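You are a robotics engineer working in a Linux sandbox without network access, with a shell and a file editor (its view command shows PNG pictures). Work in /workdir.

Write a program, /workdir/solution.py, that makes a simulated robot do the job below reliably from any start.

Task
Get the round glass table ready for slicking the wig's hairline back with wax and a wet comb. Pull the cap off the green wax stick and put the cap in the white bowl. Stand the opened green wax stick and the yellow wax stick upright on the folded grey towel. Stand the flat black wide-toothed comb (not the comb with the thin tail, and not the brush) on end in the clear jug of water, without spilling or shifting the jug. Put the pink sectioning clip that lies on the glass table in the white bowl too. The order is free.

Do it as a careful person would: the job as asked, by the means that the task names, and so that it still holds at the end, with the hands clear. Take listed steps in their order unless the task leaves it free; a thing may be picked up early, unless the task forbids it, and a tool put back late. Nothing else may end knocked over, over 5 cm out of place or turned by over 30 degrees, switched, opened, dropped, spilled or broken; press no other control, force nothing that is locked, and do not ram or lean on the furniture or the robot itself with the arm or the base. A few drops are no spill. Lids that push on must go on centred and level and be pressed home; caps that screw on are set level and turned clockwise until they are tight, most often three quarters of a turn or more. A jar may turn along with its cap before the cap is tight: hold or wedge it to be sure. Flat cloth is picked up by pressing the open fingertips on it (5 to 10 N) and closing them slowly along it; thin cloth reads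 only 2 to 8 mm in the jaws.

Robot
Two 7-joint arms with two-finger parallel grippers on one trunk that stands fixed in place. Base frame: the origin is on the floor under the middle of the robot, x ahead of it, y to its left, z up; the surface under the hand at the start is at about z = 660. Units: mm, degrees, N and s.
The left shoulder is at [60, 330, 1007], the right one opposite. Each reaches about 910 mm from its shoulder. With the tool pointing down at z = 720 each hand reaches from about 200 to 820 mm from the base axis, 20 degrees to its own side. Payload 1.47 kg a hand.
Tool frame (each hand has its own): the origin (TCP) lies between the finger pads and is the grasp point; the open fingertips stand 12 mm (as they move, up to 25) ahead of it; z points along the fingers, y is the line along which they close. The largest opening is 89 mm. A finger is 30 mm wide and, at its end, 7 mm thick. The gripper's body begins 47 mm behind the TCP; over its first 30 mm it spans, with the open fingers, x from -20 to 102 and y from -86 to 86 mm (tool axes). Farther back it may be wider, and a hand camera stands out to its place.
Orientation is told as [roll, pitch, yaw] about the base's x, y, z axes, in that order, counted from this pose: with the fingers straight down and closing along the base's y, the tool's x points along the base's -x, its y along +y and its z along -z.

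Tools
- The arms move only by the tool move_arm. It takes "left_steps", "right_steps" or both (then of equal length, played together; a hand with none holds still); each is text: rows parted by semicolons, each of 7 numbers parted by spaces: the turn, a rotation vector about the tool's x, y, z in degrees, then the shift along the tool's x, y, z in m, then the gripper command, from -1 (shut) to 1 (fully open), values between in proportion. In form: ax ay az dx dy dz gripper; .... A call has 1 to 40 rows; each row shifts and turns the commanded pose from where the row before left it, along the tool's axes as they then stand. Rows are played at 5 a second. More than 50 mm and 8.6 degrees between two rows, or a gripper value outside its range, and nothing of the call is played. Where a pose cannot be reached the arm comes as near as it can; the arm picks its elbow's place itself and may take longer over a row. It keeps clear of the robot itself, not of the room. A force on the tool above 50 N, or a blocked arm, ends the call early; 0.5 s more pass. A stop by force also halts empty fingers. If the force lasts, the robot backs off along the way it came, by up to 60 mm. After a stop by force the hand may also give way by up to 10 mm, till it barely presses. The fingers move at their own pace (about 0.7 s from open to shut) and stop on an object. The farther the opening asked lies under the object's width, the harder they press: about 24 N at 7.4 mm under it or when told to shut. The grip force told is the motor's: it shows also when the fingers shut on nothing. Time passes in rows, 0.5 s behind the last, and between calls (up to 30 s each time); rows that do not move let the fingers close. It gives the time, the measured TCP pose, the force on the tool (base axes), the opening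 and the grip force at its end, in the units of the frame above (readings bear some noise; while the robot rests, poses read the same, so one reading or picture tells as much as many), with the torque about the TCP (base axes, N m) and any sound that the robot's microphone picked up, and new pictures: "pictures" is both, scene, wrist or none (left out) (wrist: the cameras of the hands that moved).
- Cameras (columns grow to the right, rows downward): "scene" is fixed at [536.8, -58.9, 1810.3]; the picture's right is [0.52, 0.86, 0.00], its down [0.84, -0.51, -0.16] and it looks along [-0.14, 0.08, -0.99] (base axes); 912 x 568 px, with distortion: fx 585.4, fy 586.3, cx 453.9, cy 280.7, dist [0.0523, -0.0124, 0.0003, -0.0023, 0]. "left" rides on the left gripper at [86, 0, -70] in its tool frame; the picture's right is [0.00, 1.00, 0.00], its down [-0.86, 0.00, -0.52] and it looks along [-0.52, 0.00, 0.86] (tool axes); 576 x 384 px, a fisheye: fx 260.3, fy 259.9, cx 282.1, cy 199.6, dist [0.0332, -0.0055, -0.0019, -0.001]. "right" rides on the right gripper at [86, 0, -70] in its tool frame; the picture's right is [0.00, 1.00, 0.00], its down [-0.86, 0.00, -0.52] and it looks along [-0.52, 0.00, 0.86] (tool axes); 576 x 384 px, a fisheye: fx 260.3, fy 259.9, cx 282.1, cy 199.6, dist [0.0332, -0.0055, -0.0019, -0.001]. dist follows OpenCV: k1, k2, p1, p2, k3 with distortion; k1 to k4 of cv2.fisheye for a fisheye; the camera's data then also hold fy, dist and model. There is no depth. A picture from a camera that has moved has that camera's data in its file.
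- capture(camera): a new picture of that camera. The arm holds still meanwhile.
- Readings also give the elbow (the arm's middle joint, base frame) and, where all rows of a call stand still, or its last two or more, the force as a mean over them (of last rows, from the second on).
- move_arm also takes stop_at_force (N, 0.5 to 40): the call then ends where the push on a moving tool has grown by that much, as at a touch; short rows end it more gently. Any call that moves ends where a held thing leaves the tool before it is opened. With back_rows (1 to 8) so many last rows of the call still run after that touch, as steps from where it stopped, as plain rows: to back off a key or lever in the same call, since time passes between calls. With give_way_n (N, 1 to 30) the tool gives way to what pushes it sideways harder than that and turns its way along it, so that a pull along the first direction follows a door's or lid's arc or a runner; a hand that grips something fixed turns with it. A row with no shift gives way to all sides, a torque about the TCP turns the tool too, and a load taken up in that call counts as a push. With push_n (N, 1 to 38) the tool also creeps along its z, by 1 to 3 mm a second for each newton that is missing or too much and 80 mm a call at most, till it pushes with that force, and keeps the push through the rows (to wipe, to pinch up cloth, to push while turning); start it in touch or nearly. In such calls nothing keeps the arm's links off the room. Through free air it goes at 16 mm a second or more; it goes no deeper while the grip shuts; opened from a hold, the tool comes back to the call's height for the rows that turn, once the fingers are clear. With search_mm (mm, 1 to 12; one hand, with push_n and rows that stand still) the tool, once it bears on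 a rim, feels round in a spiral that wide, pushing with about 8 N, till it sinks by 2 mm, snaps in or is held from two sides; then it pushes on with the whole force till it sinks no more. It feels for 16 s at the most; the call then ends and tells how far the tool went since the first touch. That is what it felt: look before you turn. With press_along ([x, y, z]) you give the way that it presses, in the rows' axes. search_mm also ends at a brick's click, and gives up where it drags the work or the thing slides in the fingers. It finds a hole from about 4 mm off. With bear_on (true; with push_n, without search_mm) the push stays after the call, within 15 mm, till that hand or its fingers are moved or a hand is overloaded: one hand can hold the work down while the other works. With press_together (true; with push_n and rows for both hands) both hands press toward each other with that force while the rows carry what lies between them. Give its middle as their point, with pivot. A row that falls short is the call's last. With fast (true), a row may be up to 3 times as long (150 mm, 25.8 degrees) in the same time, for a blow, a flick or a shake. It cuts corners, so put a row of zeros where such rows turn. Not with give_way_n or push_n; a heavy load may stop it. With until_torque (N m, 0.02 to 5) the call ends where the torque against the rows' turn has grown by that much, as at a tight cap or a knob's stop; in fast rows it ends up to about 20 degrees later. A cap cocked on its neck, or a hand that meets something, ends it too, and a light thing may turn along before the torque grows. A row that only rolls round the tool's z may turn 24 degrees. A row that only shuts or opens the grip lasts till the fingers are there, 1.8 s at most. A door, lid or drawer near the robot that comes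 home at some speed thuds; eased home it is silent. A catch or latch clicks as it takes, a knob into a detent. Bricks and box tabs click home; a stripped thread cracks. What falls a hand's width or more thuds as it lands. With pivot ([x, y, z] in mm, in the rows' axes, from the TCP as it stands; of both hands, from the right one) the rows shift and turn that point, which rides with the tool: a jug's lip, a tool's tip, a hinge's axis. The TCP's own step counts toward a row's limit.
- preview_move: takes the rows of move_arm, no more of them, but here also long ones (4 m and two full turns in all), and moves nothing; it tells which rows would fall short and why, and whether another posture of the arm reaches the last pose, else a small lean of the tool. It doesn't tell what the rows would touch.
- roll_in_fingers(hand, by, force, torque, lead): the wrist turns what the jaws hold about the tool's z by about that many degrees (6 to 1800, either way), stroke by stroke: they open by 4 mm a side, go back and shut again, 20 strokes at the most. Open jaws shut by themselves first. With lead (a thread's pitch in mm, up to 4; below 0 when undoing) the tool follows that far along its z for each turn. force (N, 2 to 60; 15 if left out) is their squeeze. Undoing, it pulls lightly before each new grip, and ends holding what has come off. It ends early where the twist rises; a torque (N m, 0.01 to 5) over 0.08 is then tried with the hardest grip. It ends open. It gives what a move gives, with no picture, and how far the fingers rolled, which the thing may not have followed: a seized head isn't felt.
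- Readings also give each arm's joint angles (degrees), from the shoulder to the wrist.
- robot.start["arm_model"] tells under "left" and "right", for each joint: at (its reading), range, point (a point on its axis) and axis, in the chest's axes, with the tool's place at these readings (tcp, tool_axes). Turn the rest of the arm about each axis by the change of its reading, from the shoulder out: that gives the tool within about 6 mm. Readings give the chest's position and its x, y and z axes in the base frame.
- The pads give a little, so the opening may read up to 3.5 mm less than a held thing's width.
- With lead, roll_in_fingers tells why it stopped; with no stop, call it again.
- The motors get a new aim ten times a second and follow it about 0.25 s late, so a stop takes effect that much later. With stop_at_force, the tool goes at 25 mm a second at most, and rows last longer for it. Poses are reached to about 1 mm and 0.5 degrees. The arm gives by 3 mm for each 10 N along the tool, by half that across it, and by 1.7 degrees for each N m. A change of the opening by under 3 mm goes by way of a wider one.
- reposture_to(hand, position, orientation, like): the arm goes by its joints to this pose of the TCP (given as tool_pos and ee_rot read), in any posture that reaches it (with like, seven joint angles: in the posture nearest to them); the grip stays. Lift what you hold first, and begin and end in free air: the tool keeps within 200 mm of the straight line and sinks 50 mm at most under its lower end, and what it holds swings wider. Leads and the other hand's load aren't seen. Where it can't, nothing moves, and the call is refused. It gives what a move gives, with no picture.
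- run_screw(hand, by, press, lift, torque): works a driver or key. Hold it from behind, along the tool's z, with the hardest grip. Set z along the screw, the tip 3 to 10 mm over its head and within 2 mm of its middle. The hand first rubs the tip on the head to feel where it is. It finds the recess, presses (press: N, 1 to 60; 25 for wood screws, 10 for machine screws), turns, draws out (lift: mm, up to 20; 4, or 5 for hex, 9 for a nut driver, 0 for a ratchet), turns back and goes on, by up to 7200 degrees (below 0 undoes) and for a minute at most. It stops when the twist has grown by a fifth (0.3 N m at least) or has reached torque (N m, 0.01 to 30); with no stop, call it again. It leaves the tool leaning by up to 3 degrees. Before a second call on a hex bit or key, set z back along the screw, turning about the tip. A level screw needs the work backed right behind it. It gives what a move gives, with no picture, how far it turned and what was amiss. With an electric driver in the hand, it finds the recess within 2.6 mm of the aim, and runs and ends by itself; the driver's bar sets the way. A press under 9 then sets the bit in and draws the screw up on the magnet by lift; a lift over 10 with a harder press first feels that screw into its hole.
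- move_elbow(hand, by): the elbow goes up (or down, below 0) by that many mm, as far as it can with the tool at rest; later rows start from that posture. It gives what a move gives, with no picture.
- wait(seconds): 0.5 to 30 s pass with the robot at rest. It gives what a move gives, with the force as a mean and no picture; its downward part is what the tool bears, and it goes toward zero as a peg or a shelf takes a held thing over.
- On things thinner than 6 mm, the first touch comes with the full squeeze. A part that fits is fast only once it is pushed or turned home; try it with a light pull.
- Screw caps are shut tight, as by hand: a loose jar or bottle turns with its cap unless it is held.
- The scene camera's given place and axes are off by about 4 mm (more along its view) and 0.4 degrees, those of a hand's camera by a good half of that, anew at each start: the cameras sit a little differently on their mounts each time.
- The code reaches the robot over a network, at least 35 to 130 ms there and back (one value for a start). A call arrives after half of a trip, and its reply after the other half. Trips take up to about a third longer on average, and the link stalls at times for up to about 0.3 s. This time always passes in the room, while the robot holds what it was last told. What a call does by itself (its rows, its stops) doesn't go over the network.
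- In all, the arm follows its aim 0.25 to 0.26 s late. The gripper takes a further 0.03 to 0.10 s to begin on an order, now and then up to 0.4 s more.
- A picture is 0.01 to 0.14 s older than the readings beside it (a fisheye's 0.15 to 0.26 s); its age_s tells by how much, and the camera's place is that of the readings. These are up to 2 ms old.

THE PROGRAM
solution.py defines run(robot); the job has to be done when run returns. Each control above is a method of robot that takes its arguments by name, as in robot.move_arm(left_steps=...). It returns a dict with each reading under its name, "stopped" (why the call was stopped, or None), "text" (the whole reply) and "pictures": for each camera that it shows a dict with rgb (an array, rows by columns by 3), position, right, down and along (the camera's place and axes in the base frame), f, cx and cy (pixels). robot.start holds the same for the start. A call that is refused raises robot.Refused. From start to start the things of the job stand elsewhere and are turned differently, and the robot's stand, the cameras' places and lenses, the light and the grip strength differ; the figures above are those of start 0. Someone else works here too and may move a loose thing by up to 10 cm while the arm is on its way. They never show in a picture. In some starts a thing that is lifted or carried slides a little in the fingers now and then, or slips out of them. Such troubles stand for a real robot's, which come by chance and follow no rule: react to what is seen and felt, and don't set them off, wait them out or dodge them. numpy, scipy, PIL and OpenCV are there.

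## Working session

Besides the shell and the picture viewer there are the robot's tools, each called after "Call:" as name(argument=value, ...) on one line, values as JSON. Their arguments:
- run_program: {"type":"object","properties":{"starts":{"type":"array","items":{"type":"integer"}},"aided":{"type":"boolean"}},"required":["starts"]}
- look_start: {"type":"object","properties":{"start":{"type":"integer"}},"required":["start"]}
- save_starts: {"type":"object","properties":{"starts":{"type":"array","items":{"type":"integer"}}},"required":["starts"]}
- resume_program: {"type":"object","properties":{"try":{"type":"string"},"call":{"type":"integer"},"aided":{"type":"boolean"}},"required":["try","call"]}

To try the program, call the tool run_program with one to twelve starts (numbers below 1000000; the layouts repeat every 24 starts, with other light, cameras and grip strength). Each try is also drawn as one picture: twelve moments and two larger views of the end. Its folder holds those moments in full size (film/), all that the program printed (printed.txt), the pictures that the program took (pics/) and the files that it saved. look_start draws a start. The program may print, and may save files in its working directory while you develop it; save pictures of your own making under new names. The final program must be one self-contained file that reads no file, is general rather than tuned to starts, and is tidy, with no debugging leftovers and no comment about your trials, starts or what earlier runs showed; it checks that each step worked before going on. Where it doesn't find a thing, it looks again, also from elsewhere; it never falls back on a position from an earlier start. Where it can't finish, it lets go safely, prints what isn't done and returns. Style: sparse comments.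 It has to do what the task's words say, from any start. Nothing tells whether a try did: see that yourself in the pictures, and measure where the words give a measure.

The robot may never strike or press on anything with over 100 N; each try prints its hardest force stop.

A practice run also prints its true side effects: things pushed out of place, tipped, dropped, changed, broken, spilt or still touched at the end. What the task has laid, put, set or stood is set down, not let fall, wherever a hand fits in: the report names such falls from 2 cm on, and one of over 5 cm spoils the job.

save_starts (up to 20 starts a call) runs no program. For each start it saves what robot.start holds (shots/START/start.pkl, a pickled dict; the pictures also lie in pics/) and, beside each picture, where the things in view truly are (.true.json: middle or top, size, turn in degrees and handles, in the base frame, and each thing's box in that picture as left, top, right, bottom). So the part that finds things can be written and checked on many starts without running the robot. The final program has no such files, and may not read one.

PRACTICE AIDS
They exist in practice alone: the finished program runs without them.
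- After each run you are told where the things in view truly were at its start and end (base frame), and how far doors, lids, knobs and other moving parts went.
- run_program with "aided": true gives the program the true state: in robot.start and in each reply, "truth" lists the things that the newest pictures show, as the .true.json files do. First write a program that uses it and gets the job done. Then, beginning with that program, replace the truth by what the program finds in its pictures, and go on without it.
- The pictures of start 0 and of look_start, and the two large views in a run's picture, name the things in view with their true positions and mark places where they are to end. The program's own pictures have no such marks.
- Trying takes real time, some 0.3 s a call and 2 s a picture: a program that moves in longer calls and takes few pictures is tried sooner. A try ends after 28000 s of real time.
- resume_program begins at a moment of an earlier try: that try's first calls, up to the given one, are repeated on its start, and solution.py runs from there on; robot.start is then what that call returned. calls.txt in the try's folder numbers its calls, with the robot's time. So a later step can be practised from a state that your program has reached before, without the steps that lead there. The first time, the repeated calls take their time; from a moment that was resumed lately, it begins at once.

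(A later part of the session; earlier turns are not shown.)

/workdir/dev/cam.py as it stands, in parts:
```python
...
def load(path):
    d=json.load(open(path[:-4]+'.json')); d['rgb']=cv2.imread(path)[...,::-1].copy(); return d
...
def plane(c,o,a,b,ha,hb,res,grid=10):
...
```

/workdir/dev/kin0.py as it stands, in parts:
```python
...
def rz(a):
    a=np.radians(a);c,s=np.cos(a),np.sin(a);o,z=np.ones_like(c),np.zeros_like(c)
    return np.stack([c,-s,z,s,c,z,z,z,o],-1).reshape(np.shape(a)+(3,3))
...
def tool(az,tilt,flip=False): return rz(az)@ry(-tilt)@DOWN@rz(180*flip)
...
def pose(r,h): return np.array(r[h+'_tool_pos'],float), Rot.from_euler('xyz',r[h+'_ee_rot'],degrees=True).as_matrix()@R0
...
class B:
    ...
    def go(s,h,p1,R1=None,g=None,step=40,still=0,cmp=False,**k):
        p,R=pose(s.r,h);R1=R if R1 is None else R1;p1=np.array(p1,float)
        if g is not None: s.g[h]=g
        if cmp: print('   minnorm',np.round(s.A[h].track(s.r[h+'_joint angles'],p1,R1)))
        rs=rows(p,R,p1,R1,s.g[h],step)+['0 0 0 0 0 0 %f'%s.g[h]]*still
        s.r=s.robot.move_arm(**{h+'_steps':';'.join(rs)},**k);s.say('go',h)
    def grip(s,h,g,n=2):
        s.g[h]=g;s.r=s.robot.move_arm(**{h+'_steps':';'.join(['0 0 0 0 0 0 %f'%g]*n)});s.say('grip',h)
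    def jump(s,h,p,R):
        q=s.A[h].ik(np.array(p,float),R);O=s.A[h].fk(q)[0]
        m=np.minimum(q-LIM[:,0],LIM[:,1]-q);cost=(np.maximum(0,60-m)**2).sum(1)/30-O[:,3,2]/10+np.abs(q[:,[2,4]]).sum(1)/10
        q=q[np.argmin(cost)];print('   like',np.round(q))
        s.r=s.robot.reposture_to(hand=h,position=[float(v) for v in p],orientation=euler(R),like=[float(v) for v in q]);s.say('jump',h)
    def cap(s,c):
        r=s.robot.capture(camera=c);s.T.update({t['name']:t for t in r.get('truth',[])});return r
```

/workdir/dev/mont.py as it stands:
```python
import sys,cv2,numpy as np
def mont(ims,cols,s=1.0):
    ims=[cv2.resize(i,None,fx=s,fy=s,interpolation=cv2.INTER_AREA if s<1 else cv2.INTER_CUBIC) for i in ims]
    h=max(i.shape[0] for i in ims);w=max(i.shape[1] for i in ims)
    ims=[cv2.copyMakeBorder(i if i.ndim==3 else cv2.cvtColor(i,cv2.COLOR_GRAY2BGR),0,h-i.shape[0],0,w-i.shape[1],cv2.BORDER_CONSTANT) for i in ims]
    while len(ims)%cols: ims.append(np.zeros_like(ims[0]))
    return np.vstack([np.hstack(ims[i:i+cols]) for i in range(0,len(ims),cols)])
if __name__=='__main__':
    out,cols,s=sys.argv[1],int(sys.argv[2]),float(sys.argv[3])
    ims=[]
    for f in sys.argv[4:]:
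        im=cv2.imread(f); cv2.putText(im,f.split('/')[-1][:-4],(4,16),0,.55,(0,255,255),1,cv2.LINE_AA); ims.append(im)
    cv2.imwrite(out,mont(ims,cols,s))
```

Call:
run_program(starts=[0], aided=true)

```text
start 0: the program ran to its end; ended at 102 s after 73 calls; force stops 0; side effects: none; picture: runs/005_start0/film.png
truly, at the start (base frame, mm): green hair wax stick middle [467.0, -113.0, 718.0], turned 45.0 degrees; tint bowl middle [326.0, 6.0, 689.0], turned -144.0 degrees; folded hand towel middle [715.0, 132.0, 687.0], turned 153.0 degrees; yellow hair wax stick middle [565.0, -322.0, 718.0], turned 23.0 degrees; wide-tooth comb middle [483.0, 334.0, 663.0], turned -112.0 degrees; water jug middle [647.0, -135.0, 717.0], turned 179.0 degrees; sectioning clip middle [397.0, -158.0, 665.0], turned 133.0 degrees; yellow stick wax middle [565.0, -322.0, 760.0], slid to 8.0 (shut 0.0, open 8.0); wax stick cap middle [467.0, -113.0, 766.0], turned 45.0 degrees; yellow wax stick twist base middle [565.0, -322.0, 666.0], turned to 540.0 degrees (shut 0.0, open 540.0); pink clip jaw middle [397.0, -158.0, 672.0], turned to -0.0 degrees (shut 0.0, open 28.0); green wax stick twist base middle [467.0, -113.0, 666.0], turned to -0.0 degrees (shut 0.0, open 540.0); tail comb middle [714.0, -311.0, 662.0], turned 70.0 degrees
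truly, at the end (base frame, mm): green hair wax stick middle [679.0, 151.0, 774.0], turned 102.0 degrees; tint bowl middle [326.0, 7.0, 689.0], turned -144.0 degrees; folded hand towel middle [715.0, 132.0, 687.0], turned 153.0 degrees; yellow hair wax stick middle [741.0, 98.0, 774.0], turned 58.0 degrees; wide-tooth comb middle [483.0, 334.0, 663.0], turned -112.0 degrees; water jug middle [647.0, -135.0, 717.0], turned 179.0 degrees; sectioning clip middle [397.0, -158.0, 665.0], turned 133.0 degrees; yellow stick wax middle [741.0, 98.0, 815.0], slid to 8.0 (shut 0.0, open 8.0); yellow wax stick twist base middle [741.0, 98.0, 721.0], turned to 540.0 degrees (shut 0.0, open 540.0); green wax stick twist base middle [679.0, 151.0, 721.0], turned to 0.1 degrees (shut 0.0, open 540.0); foam mousse pump middle [744.0, 388.0, 821.0], slid to -0.0 (shut 0.0, open 13.0); foam mousse bottle middle [743.0, 389.0, 733.0], turned 45.0 degrees; wax stick cap middle [329.0, 3.0, 681.0], turned 75.0 degrees; hair lock middle [1008.0, -231.0, 873.0]; hair lock middle [992.0, -250.0, 873.0]; tail comb middle [714.0, -311.0, 662.0], turned 70.0 degrees
truly, parts that move: yellow stick wax slides from 0 (shut) to 8 (open) mm: 8 at the start, 8 to 8 on the way, 8 at the end; yellow wax stick twist base turns from 0 (shut) to 540 (open) degrees: 540 at the start, 540 to 540 on the way, 540 at the end; pink clip jaw turns from 0 (shut) to 28 (open) degrees: -0 at the start, -0 to -0 on the way, -0 at the end; green wax stick twist base turns from 0 (shut) to 540 (open) degrees: -0 at the start, -0 to 0.2 on the way, 0.1 at the end; foam mousse pump slides from 0 (shut) to 13 (open) mm: -0 at the start, -0 to -0 on the way, -0 at the end
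................................................................................................................................................................................................................................................................................................................................................................................................................................................................................................................................................................................................................................................................................................................................................................................................................................................................................................................................................................................................................................................................................................................................................................................................................................................................................................................................................................................................................................................................................................................................................................................................................................................................................................................................................................................................................................................................................................................................................................................................................................................................................................................................................................................................................................................................................................................................................................................................................................................................................................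...................................................................................................
```

```bash
cd /workdir; R=runs/005_start0; grep -v "^\.\.\.\|like" $R/printed.txt | sed 's/ q \[[^]]*\]//; s/\[\]$//; s/, /,/g' | cut -c1-200
```

```text
jump r [399.7,-300.0,1000.5] [-0.1,0.0,-180.0] F [1.1,0.0,0.0] gap 88.8 0.0  3.7 
jump l [400.1,300.0,1000.2] [0.2,0.0,179.8] F [-0.3,0.4,-0.1] gap 88.8 0.0  7.3 
jump l [454.7,-41.2,863.6] [0.4,71.8,100.4] F [0.2,0.1,-0.4] gap 88.8 0.0  10.2 
go l [454.3,-40.7,743.4] [-0.8,72.1,99.1] F [-0.7,-0.6,-0.5] gap 88.8 0.2  11.8 
go l [465.8,-107.5,723.1] [0.6,71.8,100.7] F [0.3,0.7,0.3] gap 88.8 0.1  13.9 
grip l [465.7,-107.5,723.2] [0.5,71.8,100.6] F [-0.4,0.2,-0.1] gap 45.0 23.5  15.8 
jump r [473.4,-149.4,898.0] [0.0,-29.8,100.0] F [-0.5,-0.5,0.5] gap 88.8 0.2  17.8 
go r [471.8,-140.0,819.5] [-0.2,-30.1,100.3] F [-0.1,-0.5,0.1] gap 88.8 0.1  19.2 
go r [467.3,-115.8,777.9] [0.1,-30.1,99.8] F [0.1,-0.4,-0.1] gap 88.8 0.0  21.1 
grip r [467.3,-115.5,778.1] [0.1,-30.1,99.8] F [-0.4,0.0,0.1] gap 48.6 24.0  23.1 
 l [465.9,-107.4,723.2] [0.4,71.8,100.6] F [0.3,0.3,-0.2] gap 45.0 23.4  23.1 
  TRUE wax stick cap {'centre': [467.0,-113.0,767.0],'yaw': 45.0,'tilt': 0,'foot_top_z': [749.0,784.0]}
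  TRUE green hair wax stick {'centre': [467.0,-113.0,719.0],'yaw': 45.0,'tilt': 0,'foot_top_z': [672.0,765.0]}
go r [467.5,-115.5,778.9] [0.2,-30.1,99.7] F [-1.0,-0.4,-3.3] gap 48.6 23.1  24.4 
      left F [0.8,0.7,1.9] 45.0
go r [467.5,-115.9,782.7] [-0.2,-29.9,100.3] F [0.1,0.1,-0.6] gap 48.6 23.7  25.6 ['heard: pop']
      left F [0.0,0.1,0.4] 45.0
go r [467.6,-115.8,782.5] [-0.2,-29.9,100.3] F [-0.3,1.3,-0.3] gap 48.6 24.1  26.6 
      left F [0.5,-0.1,0.6] 45.0
go r [467.3,-114.6,785.7] [0.3,-30.3,99.5] F [0.4,-0.3,0.7] gap 48.6 23.7  27.8 
      left F [0.8,0.2,0.5] 45.0
go r [467.2,-116.1,788.2] [-0.2,-30.0,100.3] F [0.3,-0.3,-0.9] gap 48.6 23.3  29.0 
      left F [0.7,-0.1,0.0] 45.0
go r [467.8,-114.9,792.2] [0.2,-29.6,99.6] F [-0.4,0.0,-0.2] gap 48.6 23.4  30.3 
      left F [0.0,-0.1,0.2] 45.0
go r [466.7,-114.7,803.2] [0.2,-30.2,100.1] F [0.5,0.5,-1.0] gap 48.6 23.0  32.3 
      left F [-1.0,0.8,0.3] 45.0
go r [467.8,-115.7,822.1] [-0.2,-30.0,100.2] F [0.2,0.2,0.6] gap 48.6 23.9  35.1 
      left F [0.3,0.9,-0.1] 45.0
  TRUE wax stick cap {'centre': [468.0,-114.0,811.0],'yaw': 45.0,'tilt': 0,'foot_top_z': [793.0,828.0]}
  TRUE green hair wax stick {'centre': [467.0,-113.0,719.0],'yaw': 45.0,'tilt': 0,'foot_top_z': [672.0,765.0]}
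go r [472.6,-145.6,928.9] [0.1,-29.9,99.8] F [0.5,0.0,0.4] gap 48.6 24.1  36.6 
go r [380.2,-250.0,950.5] [0.2,-29.9,99.8] F [-0.4,-0.8,0.3] gap 48.6 24.4  38.1 
go l [466.2,-104.5,872.5] [-0.3,72.2,99.7] F [-0.3,0.3,-1.1] gap 45.0 24.2  40.1 
go l [674.4,154.5,869.7] [1.0,71.9,160.9] F [0.4,-0.1,-1.5] gap 45.0 25.0  43.0 
go l [673.2,154.9,793.9] [-0.6,71.9,159.4] F [0.0,-0.5,-1.6] gap 45.0 23.4  44.5 
go l [673.2,153.8,778.2] [-0.5,71.9,159.5] F [-0.7,-0.5,0.5] gap 45.0 23.8 stopped in row 8 (left hand): the force on the tool changed by as much as was asked; the commanded pose now lies on the row's
grip l [673.2,153.8,778.2] [-0.5,71.9,159.5] F [0.0,0.0,0.6] gap 45.0 23.6  47.9 
  TRUE green hair wax stick {'centre': [679.0,152.0,774.0],'yaw': 105.0,'tilt': 0,'foot_top_z': [727.0,820.0]}
  TRUE folded hand towel {'centre': [715.0,132.0,687.0],'yaw': 153.0,'tilt': 0,'foot_top_z': [650.0,723.0]}
grip l [673.2,153.8,778.2] [-0.5,71.9,159.5] F [-0.7,-0.5,-0.3] gap 54.1 0.1  49.1 
grip l [673.2,153.8,778.2] [-0.5,71.9,159.5] F [0.3,-0.4,0.3] gap 88.8 0.1  50.5 
go l [610.9,177.5,801.9] [-0.1,72.3,159.9] F [-0.3,-0.5,0.6] gap 88.8 0.1  52.2 
go l [611.2,177.9,950.7] [-0.4,71.9,159.7] F [-0.1,0.2,0.3] gap 88.8 0.0  53.9 
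  TRUE green hair wax stick {'centre': [679.0,152.0,774.0],'yaw': 105.0,'tilt': 0,'foot_top_z': [727.0,820.0]}
  TRUE folded hand towel {'centre': [715.0,132.0,687.0],'yaw': 153.0,'tilt': 0,'foot_top_z': [650.0,723.0]}
go r [324.6,6.5,843.6] [-0.3,-20.0,130.3] F [0.0,-0.7,0.3] gap 48.6 23.6  56.6 
go r [325.3,6.0,724.6] [0.2,-20.1,129.8] F [0.0,0.8,0.4] gap 48.6 23.4  58.2 
go r [327.0,5.2,697.0] [0.2,-20.1,129.8] F [0.1,-0.3,0.6] gap 48.6 24.0 stopped in row 12 (right hand): the force on the tool changed by as much as was asked; the commanded pose now lies on the row's 
  TRUE wax stick cap {'centre': [327.0,5.0,685.0],'yaw': 75.0,'tilt': 10,'foot_top_z': [662.0,708.0]}
  TRUE tint bowl {'centre': [326.0,7.0,689.0],'yaw': -144.0,'tilt': 0,'foot_top_z': [660.0,717.0]}
grip r [326.9,5.2,697.0] [0.2,-20.1,129.8] F [0.6,0.3,0.2] gap 56.2 0.1  62.5 
go r [326.0,5.3,843.7] [0.2,-20.1,129.8] F [-0.5,-0.4,0.1] gap 56.2 0.1  65.0 
  TRUE wax stick cap {'centre': [329.0,3.0,681.0],'yaw': 75.0,'tilt': 0,'foot_top_z': [664.0,698.0]}
  TRUE tint bowl {'centre': [326.0,7.0,689.0],'yaw': -144.0,'tilt': 0,'foot_top_z': [660.0,717.0]}
grip r [325.9,5.5,843.8] [0.0,-19.6,129.8] F [0.2,-0.3,0.0] gap 88.6 0.2  66.4 
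jump r [516.5,-322.0,889.6] [-0.3,39.9,180.0] F [0.5,-0.7,0.5] gap 88.6 0.1  70.1 
go r [517.4,-321.9,789.0] [0.4,40.1,-179.9] F [-0.8,0.3,0.0] gap 88.6 0.1  72.0 
go r [560.8,-322.9,735.5] [0.3,40.1,-179.9] F [-0.1,0.6,0.0] gap 88.6 0.0  74.1 
grip r [561.1,-323.1,735.6] [0.1,39.7,179.8] F [-0.3,-1.2,0.3] gap 45.1 23.9  75.5 
go r [560.6,-322.0,885.9] [-0.2,40.4,-179.8] F [-0.3,0.2,-1.3] gap 45.1 24.4  77.6 
go r [739.3,95.3,884.6] [-0.2,39.9,-145.3] F [1.0,-0.1,-0.7] gap 45.1 24.2  81.0 
go r [737.2,95.1,808.9] [-0.2,39.8,-145.3] F [0.5,0.6,-1.9] gap 45.1 23.8  82.4 
go r [737.1,95.3,790.9] [0.2,40.0,-144.7] F [-0.8,0.2,-0.1] gap 45.1 23.7 stopped in row 8 (right hand): the force on the tool changed by as much as was asked; the commanded pose now lies on the row's
grip r [737.1,95.3,790.9] [0.2,40.0,-144.7] F [-0.3,0.5,0.9] gap 45.1 23.4  85.9 
grip r [737.1,95.2,790.9] [0.1,40.0,-144.7] F [-0.1,0.1,0.9] gap 54.2 0.0  87.1 
grip r [737.0,95.2,790.9] [0.1,40.0,-144.7] F [-0.1,-0.3,0.1] gap 88.6 0.1  88.4 
go r [699.2,69.1,847.3] [0.1,40.0,-144.7] F [-0.4,0.9,0.0] gap 88.6 0.1  90.0 
go r [700.9,70.3,947.1] [0.1,40.0,-145.2] F [0.7,0.3,0.0] gap 88.6 0.1  91.4 
  TRUE yellow hair wax stick {'centre': [741.0,98.0,774.0],'yaw': 58.0,'tilt': 0,'foot_top_z': [727.0,820.0]}
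  TRUE green hair wax stick {'centre': [679.0,151.0,774.0],'yaw': 102.0,'tilt': 0,'foot_top_z': [727.0,820.0]}
  TRUE folded hand towel {'centre': [715.0,132.0,687.0],'yaw': 153.0,'tilt': 0,'foot_top_z': [650.0,723.0]}
  TRUE yellow hair wax stick {'centre': [741.0,98.0,774.0],'yaw': 58.0,'tilt': 0,'foot_top_z': [727.0,820.0]}
  TRUE green hair wax stick {'centre': [679.0,151.0,774.0],'yaw': 102.0,'tilt': 0,'foot_top_z': [727.0,820.0]}
  TRUE folded hand towel {'centre': [715.0,132.0,687.0],'yaw': 153.0,'tilt': 0,'foot_top_z': [650.0,723.0]}
```

View /workdir/runs/005_start0/film.png

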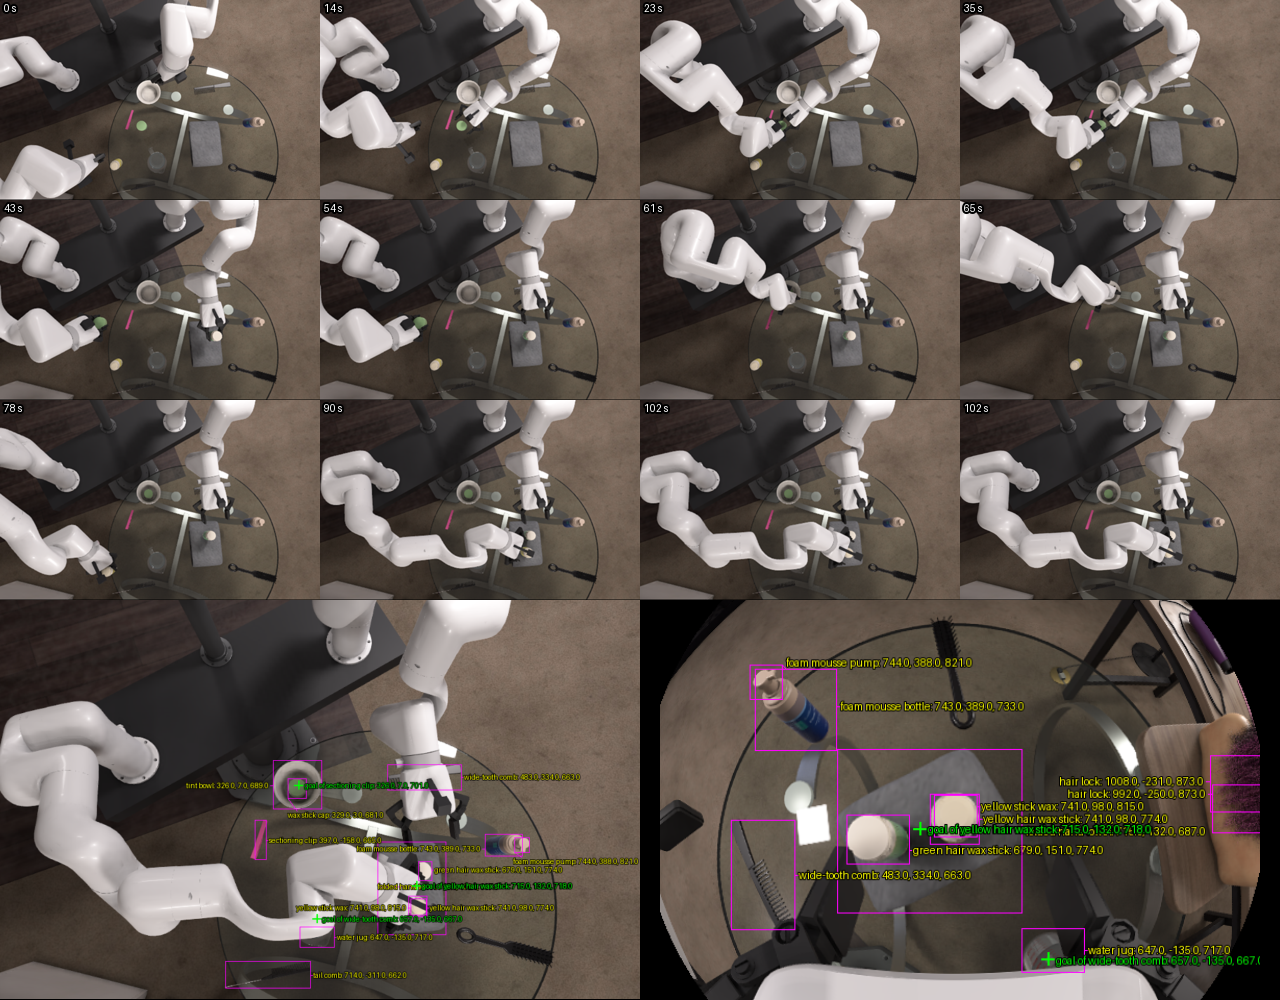

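```bash
cd /workdir; cat dev/kin0.py > solution.py; cat >> solution.py <<'E'
def G(gap): return gap/44.4-1
def run(robot):
    b=B(robot); Z=np.array([0,0,1.])
    def tr(*ns):
        b.cap('scene')
        for n in ns: print('  TRUE',n,{k:v for k,v in b.T[n].items() if k in('centre','yaw','tilt','foot_top_z','now')})
    b.jump('right',[400,-300,1000],tool(0,0))
    b.jump('left',[400,300,1000],tool(0,0))
    # clip
    c=b.c('sectioning clip'); R=tool(-47,0); p=np.array([c[0],c[1],660+27.])
    b.grip('right',G(45)); b.jump('right',p+200*Z,R); b.go('right',p+100*Z,R,still=2); b.cap('right'); b.go('right',p+8*Z,R,step=25,still=1); b.go('right',p-12*Z,R,step=3,stop_at_force=3); print(b.r['text'])
    b.go('right',pose(b.r,'right')[0]+3*Z,R,still=1); b.grip('right',-1); b.cap('right'); p=pose(b.r,'right')[0]
    b.go('right',p+160*Z,R,still=2); b.cap('right'); tr('sectioning clip')
    w=b.c('tint bowl'); az=50; R2=tool(az,36); u=rz(az)[:,0]; v=rz(az)[:,1]
    low=np.array([w[0],w[1],664])-25*u+19*v; p2=low+55*R2[:,0]-(p[2]-660)*R2[:,2]
    b.go('right',p2+130*Z,R2,still=2); b.cap('right'); b.go('right',p2+15*Z,R2,step=25,still=1); b.go('right',p2-10*Z,R2,step=3,stop_at_force=2); print(p2); tr('sectioning clip','tint bowl')
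    b.grip('right',G(24)); b.go('right',p2-60*R2[:,2],R2,step=15); b.go('right',p2+150*Z,R2,still=2); b.cap('right'); tr('sectioning clip','tint bowl')
    b.grip('right',1); b.go('right',[380,-250,950],tool(20,0))
    # comb
    c=b.c('wide-tooth comb'); a=b.T['wide-tooth comb']['yaw']; th=20; R=tool(a,th); u=rz(a)[:,0]; v2=-rz(a)[:,1]
    spot=np.array([c[0],c[1],660])-65*u+10*v2
    p=spot+(25*np.cos(np.radians(th))+15*np.sin(np.radians(th)))*Z-20*np.sin(np.radians(th))*u
    b.grip('left',G(52)); b.jump('left',p+200*Z,R); b.go('left',p+100*Z,R,still=2); b.cap('left'); b.go('left',p+8*Z,R,step=25,still=1); b.go('left',p-12*Z,R,step=3,stop_at_force=3)
    b.go('left',pose(b.r,'left')[0]+2.5*Z,R,still=1); b.grip('left',-1); b.cap('left'); p,R=pose(b.r,'left')
    tip=R.T@(np.array([c[0],c[1],663])+105*u-p)
    b.go('left',p+200*Z,R,still=2); b.cap('left'); tr('wide-tooth comb')
    j=b.c('water jug'); j=j+10*np.array([1,0,0]); az=-50; R2=tool(az,th-75); 
    R2=tool(az+180,th-75)
    print(tip,R2@tip)
    u=rz(az)[:,0]; low=np.array([j[0],j[1],665])-10*u; p2=low-R2@tip
    b.go('left',p+300*Z,tool(-180,-20)); b.go('left',p2+150*Z,R2,still=2); b.cap('left'); tr('wide-tooth comb')
    print('.'*2500)
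E
sed -i 's/^    print(\x27.\x27\*2500)/    print(" "*2500)/' solution.py
```

```text
(no output)
```

```bash
cd /workdir; python3 - <<'E'
s=open('solution.py').read()
s=s[:s.index('    # comb')]+'''    # comb
    c=b.c('wide-tooth comb'); a=b.T['wide-tooth comb']['yaw']; th=20; R=tool(a+180,-th); u=rz(a)[:,0]; v2=-rz(a)[:,1]
    spot=np.array([c[0],c[1],660])-65*u+10*v2
    p=spot+(25*np.cos(np.radians(th))+15*np.sin(np.radians(th)))*Z-20*np.sin(np.radians(th))*u
    b.grip('left',G(52)); b.jump('left',p+200*Z,R); b.go('left',p+100*Z,R,still=2); b.cap('left'); b.go('left',p+8*Z,R,step=25,still=1); b.go('left',p-12*Z,R,step=3,stop_at_force=3)
    b.go('left',pose(b.r,'left')[0]+2.5*Z,R,still=1); b.grip('left',-1); b.cap('left'); p,R=pose(b.r,'left')
    tip=R.T@(np.array([c[0],c[1],663])+105*u-p)
    b.go('left',p+200*Z,R,still=2); b.cap('left'); tr('wide-tooth comb')
    j=b.c('water jug'); j=j+10*np.array([1,0,0]); az=-50; R2=tool(az,80-th)
    print(tip,R2@tip)
    u=rz(az)[:,0]; low=np.array([j[0],j[1],665])-8*u; p2=low-R2@tip
    b.go('left',p+300*Z,tool(0,0)); b.go('left',p2+150*Z,R2,still=2); b.cap('left'); tr('wide-tooth comb')
    b.go('left',p2+15*Z,R2,step=15,still=1); b.go('left',p2-10*Z,R2,step=3,stop_at_force=2); print(p2); b.cap('left'); tr('wide-tooth comb','water jug')
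    b.grip('left',G(45)); tr('wide-tooth comb','water jug'); b.go('left',p2-70*R2[:,2],R2,step=15,still=2); b.cap('left'); b.go('left',p2-70*R2[:,2]+100*Z,R2,still=2); b.cap('left'); b.r=robot.wait(seconds=5); tr('wide-tooth comb','water jug')
    b.go('left',[400,300,1000],tool(0,0)); tr('wide-tooth comb','water jug')
    print(" "*2500)
'''
open('solution.py','w').write(s)
E
```

```text
(no output)
```

Call:
run_program(starts=[0], aided=true)

```text
start 0: the program ran to its end; ended at 75 s after 56 calls; force stops 0; side effects: none; picture: runs/006_start0/film.png
truly, at the start (base frame, mm): green hair wax stick middle [467.0, -113.0, 718.0], turned 45.0 degrees; tint bowl middle [326.0, 6.0, 689.0], turned -144.0 degrees; folded hand towel middle [715.0, 132.0, 687.0], turned 153.0 degrees; yellow hair wax stick middle [565.0, -322.0, 718.0], turned 23.0 degrees; wide-tooth comb middle [483.0, 334.0, 663.0], turned -112.0 degrees; water jug middle [647.0, -135.0, 717.0], turned 179.0 degrees; sectioning clip middle [397.0, -158.0, 665.0], turned 133.0 degrees; yellow stick wax middle [565.0, -322.0, 760.0], slid to 8.0 (shut 0.0, open 8.0); wax stick cap middle [467.0, -113.0, 766.0], turned 45.0 degrees; yellow wax stick twist base middle [565.0, -322.0, 666.0], turned to 540.0 degrees (shut 0.0, open 540.0); pink clip jaw middle [397.0, -158.0, 672.0], turned to -0.0 degrees (shut 0.0, open 28.0); green wax stick twist base middle [467.0, -113.0, 666.0], turned to -0.0 degrees (shut 0.0, open 540.0); tail comb middle [714.0, -311.0, 662.0], turned 70.0 degrees
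truly, at the end (base frame, mm): green hair wax stick middle [500.0, -108.0, 718.0], turned 50.0 degrees; tint bowl middle [326.0, 6.0, 689.0], turned -144.0 degrees; folded hand towel middle [715.0, 132.0, 687.0], turned 153.0 degrees; yellow hair wax stick middle [565.0, -322.0, 718.0], turned 23.0 degrees; wide-tooth comb middle [675.0, -156.0, 756.0], turned 130.0 degrees; water jug middle [647.0, -135.0, 717.0], turned 179.0 degrees; sectioning clip middle [321.0, 25.0, 695.0], turned -132.0 degrees; wax stick cap middle [500.0, -108.0, 766.0], turned 50.0 degrees; yellow stick wax middle [565.0, -322.0, 760.0], slid to 8.0 (shut 0.0, open 8.0); green wax stick twist base middle [500.0, -108.0, 666.0], turned to 1.3 degrees (shut 0.0, open 540.0); yellow wax stick twist base middle [565.0, -322.0, 666.0], turned to 540.0 degrees (shut 0.0, open 540.0); pink clip jaw middle [320.0, 22.0, 701.0], turned to -0.0 degrees (shut 0.0, open 28.0); foam mousse pump middle [744.0, 388.0, 821.0], slid to -0.0 (shut 0.0, open 13.0); foam mousse bottle middle [743.0, 389.0, 733.0], turned 45.0 degrees
truly, parts that move: yellow stick wax slides from 0 (shut) to 8 (open) mm: 8 at the start, 8 to 8 on the way, 8 at the end; yellow wax stick twist base turns from 0 (shut) to 540 (open) degrees: 540 at the start, 540 to 540 on the way, 540 at the end; pink clip jaw turns from 0 (shut) to 28 (open) degrees: -0 at the start, -0 to 0.1 on the way, -0 at the end; green wax stick twist base turns from 0 (shut) to 540 (open) degrees: -0 at the start, -0 to 1.3 on the way, 1.3 at the end; foam mousse pump slides from 0 (shut) to 13 (open) mm: -0 at the start, -0 to -0 on the way, -0 at the end
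```

```bash
cd /workdir; R=$(ls -d runs/* | tail -1); grep -v "^  *$\|like\|^left_\|^right_\|^chest" $R/printed.txt | sed 's/ q \[[^]]*\]//; s/\[\]$//; s/, /,/g' | cut -c1-330; ls $R/pics/*.png | xargs -n1 basename | tr '\n' ' '
```

```text
jump r [399.9,-300.3,999.8] [0.0,0.0,-179.8] F [0.8,0.0,-0.2] gap 88.8 0.0  3.7 
jump l [400.4,300.2,1000.1] [-0.2,0.1,179.9] F [-0.3,0.3,-0.1] gap 88.8 0.0  7.3 
grip r [399.9,-300.3,1000.6] [0.0,0.0,-179.8] F [0.3,-0.7,-0.1] gap 45.2 0.0  8.7 
jump r [397.3,-157.7,886.5] [0.1,0.1,133.1] F [-0.5,-0.3,-0.6] gap 45.2 0.0  10.8 
go r [397.9,-158.4,787.5] [0.1,0.0,133.2] F [-0.1,0.3,0.9] gap 45.2 0.0  12.4 
go r [395.2,-157.2,695.1] [-0.3,-0.2,132.7] F [0.2,0.2,0.3] gap 45.2 0.0  14.1 
go r [397.7,-157.4,683.6] [-0.2,-0.1,132.7] F [0.8,-0.2,0.4] gap 45.2 0.1 stopped in row 6 (right hand): the force on the tool changed by as much as was asked; the commanded pose now lies on the row's line,as far along as the tool got 15.9 ["stopped in row 6 (right hand): the force on the tool changed by as much as was asked; th
time: 15.9
right joints allow a turn about the tool's z of: [150.0,-300.0]
stopped in row 6 (right hand): the force on the tool changed by as much as was asked; the commanded pose now lies on the row's line,as far along as the tool got
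go r [397.3,-157.4,686.6] [0.2,0.0,133.2] F [-0.4,0.1,0.2] gap 45.2 0.1  16.9 
grip r [397.6,-157.2,687.7] [0.1,0.2,133.2] F [1.1,0.9,3.2] gap 12.0 24.0  18.3 
go r [396.5,-157.4,846.7] [0.3,0.0,133.2] F [-0.7,-0.3,0.2] gap 12.0 23.9  20.1 
  TRUE sectioning clip {'centre': [396.0,-157.0,824.0],'yaw': 133.0,'tilt': 1,'foot_top_z': [819.0,830.0]}
go r [315.2,22.2,849.9] [-0.2,36.5,-130.2] F [-0.2,2.1,2.0] gap 12.0 23.9  24.2 
go r [312.8,18.5,732.2] [-0.1,35.7,-130.2] F [-0.1,-0.3,-0.6] gap 12.0 23.9  26.1 
go r [313.6,19.6,718.4] [0.5,35.8,-129.9] F [0.4,0.0,0.5] gap 12.0 24.1 stopped in row 7 (right hand): the force on the tool changed by as much as was asked; the commanded pose now lies on the row's line,as far along as the tool got 28.0 ["stopped in row 7 (right hand): the force on the tool changed by as much as was asked; the 
[313.511257    20.67524837 718.73795962]
  TRUE sectioning clip {'centre': [323.0,30.0,700.0],'yaw': -130.0,'tilt': 35,'foot_top_z': [664.0,736.0]}
  TRUE tint bowl {'centre': [326.0,6.0,689.0],'yaw': -144.0,'tilt': 0,'foot_top_z': [660.0,717.0]}
grip r [313.5,19.7,718.4] [0.5,35.8,-129.8] F [-0.6,-0.1,1.4] gap 24.3 0.1  29.4 
go r [290.3,-6.9,766.7] [-0.2,36.2,-130.2] F [-0.1,0.0,-0.7] gap 24.3 0.0  30.8 
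go r [315.1,21.4,868.5] [-0.3,35.8,-130.0] F [0.9,-0.4,-0.9] gap 24.3 0.1  32.4 
  TRUE sectioning clip {'centre': [321.0,25.0,695.0],'yaw': -132.0,'tilt': 31,'foot_top_z': [663.0,727.0]}
  TRUE tint bowl {'centre': [326.0,6.0,689.0],'yaw': -144.0,'tilt': 0,'foot_top_z': [660.0,717.0]}
grip r [315.2,21.6,868.6] [-0.3,35.9,-130.0] F [-0.3,-0.1,1.0] gap 88.9 0.1  34.2 
go r [376.9,-251.5,950.0] [0.0,0.3,-160.1] F [0.5,0.7,-0.1] gap 88.9 0.0  36.5 
grip l [400.2,300.1,1000.0] [-0.2,0.1,179.9] F [-0.4,-0.7,-0.2] gap 52.2 0.1  37.9 
jump l [500.5,404.5,888.5] [-0.3,-20.0,-112.0] F [0.5,0.0,0.9] gap 52.2 0.1  39.6 
go l [500.5,404.6,789.9] [0.1,-20.2,-111.9] F [-0.2,0.6,-0.4] gap 52.2 0.1  41.2 
go l [501.8,404.7,696.1] [0.0,-19.8,-111.9] F [-0.3,0.0,0.6] gap 52.2 0.0  43.2 
go l [501.5,403.9,686.4] [0.0,-19.8,-111.9] F [-0.2,0.1,0.3] gap 52.2 0.0 stopped in row 5 (left hand): the force on the tool changed by as much as was asked; the commanded pose now lies on the row's line,as far along as the tool got 44.8 ["stopped in row 5 (left hand): the force on the tool changed by as much as was asked; the 
go l [501.5,403.8,688.3] [0.1,-19.8,-111.9] F [-0.1,0.0,-0.5] gap 52.2 0.1  45.8 
grip l [501.7,403.9,688.8] [0.0,-20.1,-112.2] F [-0.1,0.2,0.0] gap 25.3 23.8  47.1 
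go l [502.2,403.2,889.0] [0.0,-20.2,-112.3] F [-0.3,-0.3,-0.4] gap 25.3 24.3  49.4 
  TRUE wide-tooth comb {'centre': [483.0,333.0,863.0],'yaw': -112.0,'tilt': 0,'foot_top_z': [860.0,867.0]}
[-157.14979542    9.46380946   84.98193927] [ -10.44973927   -2.26955955 -178.58668467]
go l [500.2,404.6,988.7] [-0.1,0.2,-179.9] F [0.9,-0.1,0.4] gap 25.3 23.7  51.9 
go l [662.2,-126.6,994.9] [0.1,60.0,130.3] F [0.2,-0.5,-0.2] gap 25.3 24.0  55.7 
  TRUE wide-tooth comb {'centre': [664.0,-142.0,919.0],'yaw': 129.0,'tilt': 80,'foot_top_z': [815.0,1023.0]}
go l [662.4,-126.1,858.5] [0.1,60.0,129.8] F [0.5,-0.1,-0.1] gap 25.3 23.8  58.7 
go l [662.5,-126.3,843.1] [0.1,60.2,130.2] F [0.7,-0.4,0.6] gap 25.3 23.9 stopped in row 8 (left hand): the force on the tool changed by as much as was asked; the commanded pose now lies on the row's line,as far along as the tool got 60.9 ["stopped in row 8 (left hand): the force on the tool changed by as much as was asked; the 
[ 662.30743839 -126.6020849   843.58668467]
  TRUE wide-tooth comb {'centre': [663.0,-142.0,768.0],'yaw': 130.0,'tilt': 79,'foot_top_z': [664.0,872.0]}
  TRUE water jug {'centre': [647.0,-135.0,717.0],'yaw': 179.0,'tilt': 0,'foot_top_z': [660.0,775.0]}
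grip l [662.4,-126.3,843.0] [0.1,60.1,130.2] F [0.6,0.4,0.6] gap 44.9 0.1  62.3 
  TRUE wide-tooth comb {'centre': [675.0,-156.0,756.0],'yaw': 130.0,'tilt': 58,'foot_top_z': [664.0,847.0]}
  TRUE water jug {'centre': [647.0,-135.0,717.0],'yaw': 179.0,'tilt': 0,'foot_top_z': [660.0,775.0]}
go l [623.4,-79.8,878.7] [0.1,60.2,130.1] F [-0.5,1.4,-0.2] gap 44.9 0.0  64.4 
go l [622.7,-81.4,979.0] [-0.6,59.9,129.6] F [0.1,-0.1,0.8] gap 44.9 0.2  66.1 
  TRUE wide-tooth comb {'centre': [675.0,-156.0,756.0],'yaw': 130.0,'tilt': 58,'foot_top_z': [664.0,847.0]}
  TRUE water jug {'centre': [647.0,-135.0,717.0],'yaw': 179.0,'tilt': 0,'foot_top_z': [660.0,775.0]}
go l [402.4,300.9,1001.3] [0.3,0.0,179.9] F [-0.2,0.0,-0.9] gap 44.9 0.2  75.1 
  TRUE wide-tooth comb {'centre': [675.0,-156.0,756.0],'yaw': 130.0,'tilt': 58,'foot_top_z': [664.0,847.0]}
  TRUE water jug {'centre': [647.0,-135.0,717.0],'yaw': 179.0,'tilt': 0,'foot_top_z': [660.0,775.0]}
000_left.png 000_right.png 000_scene.png 008_right.png 014_right.png 016_right.png 017_scene.png 019_right.png 023_scene.png 027_right.png 028_scene.png 035_left.png 041_left.png 044_left.png 045_scene.png 049_left.png 050_scene.png 053_left.png 055_scene.png 057_scene.png 059_left.png 061_left.png 064_scene.png 066_scene.png 
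```

```bash
cd /workdir; P=runs/006_start0/pics; python3 dev/mont.py out/a.png 3 0.9 $P/008_right.png $P/014_right.png $P/016_right.png $P/019_right.png $P/027_right.png $P/035_left.png $P/041_left.png $P/044_left.png $P/049_left.png $P/053_left.png $P/059_left.png $P/061_left.png
```

```text
(no output)
```

View /workdir/out/a.png

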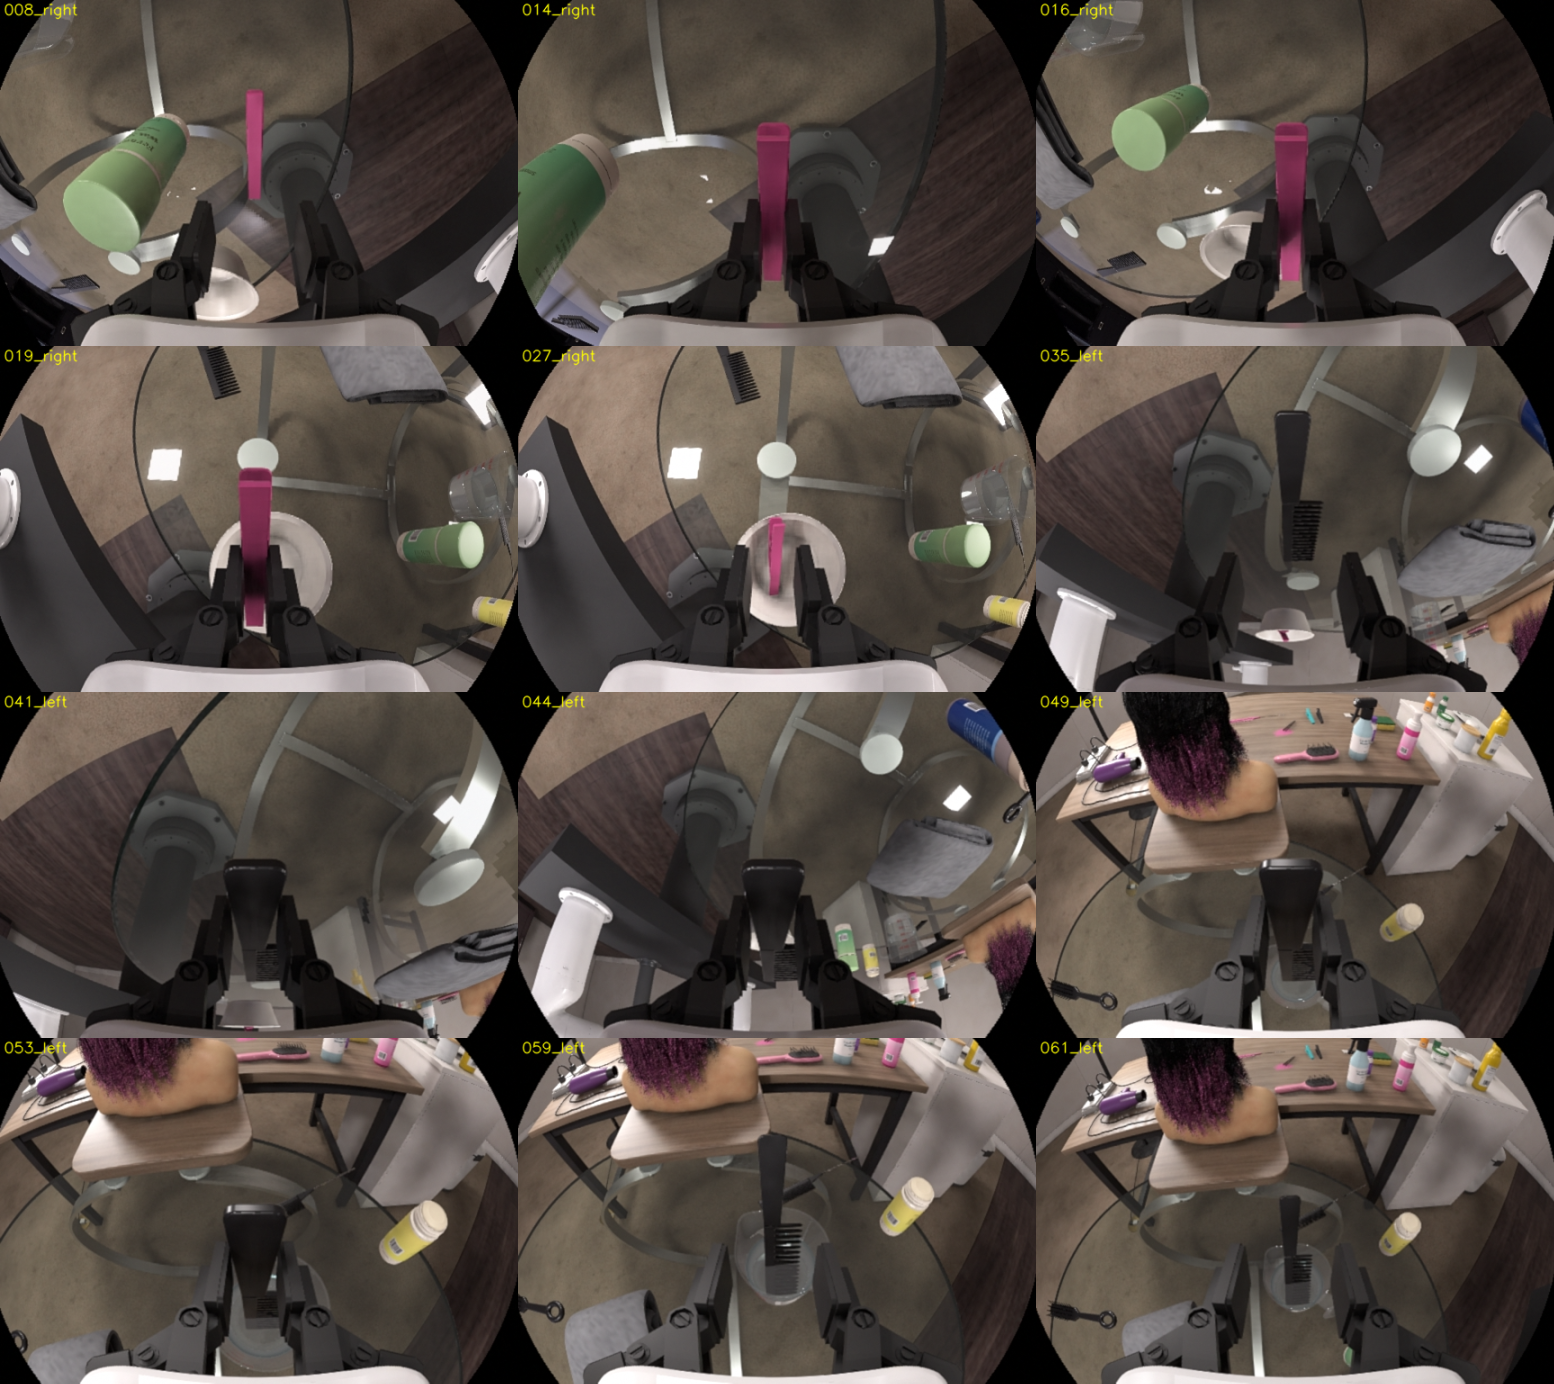

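```bash
cd /workdir; cat > dev/m1.py <<'E'
from cam import *; from mont import mont
P='runs/006_start0/pics/'
ims=[plane(load(P+n+'.png'),[467,-113,783],[0,1,0],[1,0,0],80,80,.8,50) for n in('000_scene','008_right','016_right','017_scene','019_right','027_right','028_scene','045_scene','066_scene')]
cv2.imwrite('out/a.png',mont(ims,5))
E
python3 dev/m1.py; cat runs/006_start0/calls.txt | head -30 | tr '\n' ';'
```

```text
1 3.7 s reposture_to;2 7.3 s reposture_to;3 8.7 s move_arm;4 10.8 s reposture_to;5 12.4 s move_arm;6 12.5 s capture;7 14.1 s move_arm;8 15.9 s move_arm;9 16.9 s move_arm;10 18.3 s move_arm;11 18.3 s capture;12 20.1 s move_arm;13 20.2 s capture;14 20.3 s capture;15 24.2 s move_arm;16 24.3 s capture;17 26.1 s move_arm;18 28.0 s move_arm;19 28.1 s capture;20 29.4 s move_arm;21 30.8 s move_arm;22 32.4 s move_arm;23 32.5 s capture;24 32.6 s capture;25 34.2 s move_arm;26 36.5 s move_arm;27 37.9 s move_arm;28 39.6 s reposture_to;29 41.2 s move_arm;30 41.5 s capture;
```

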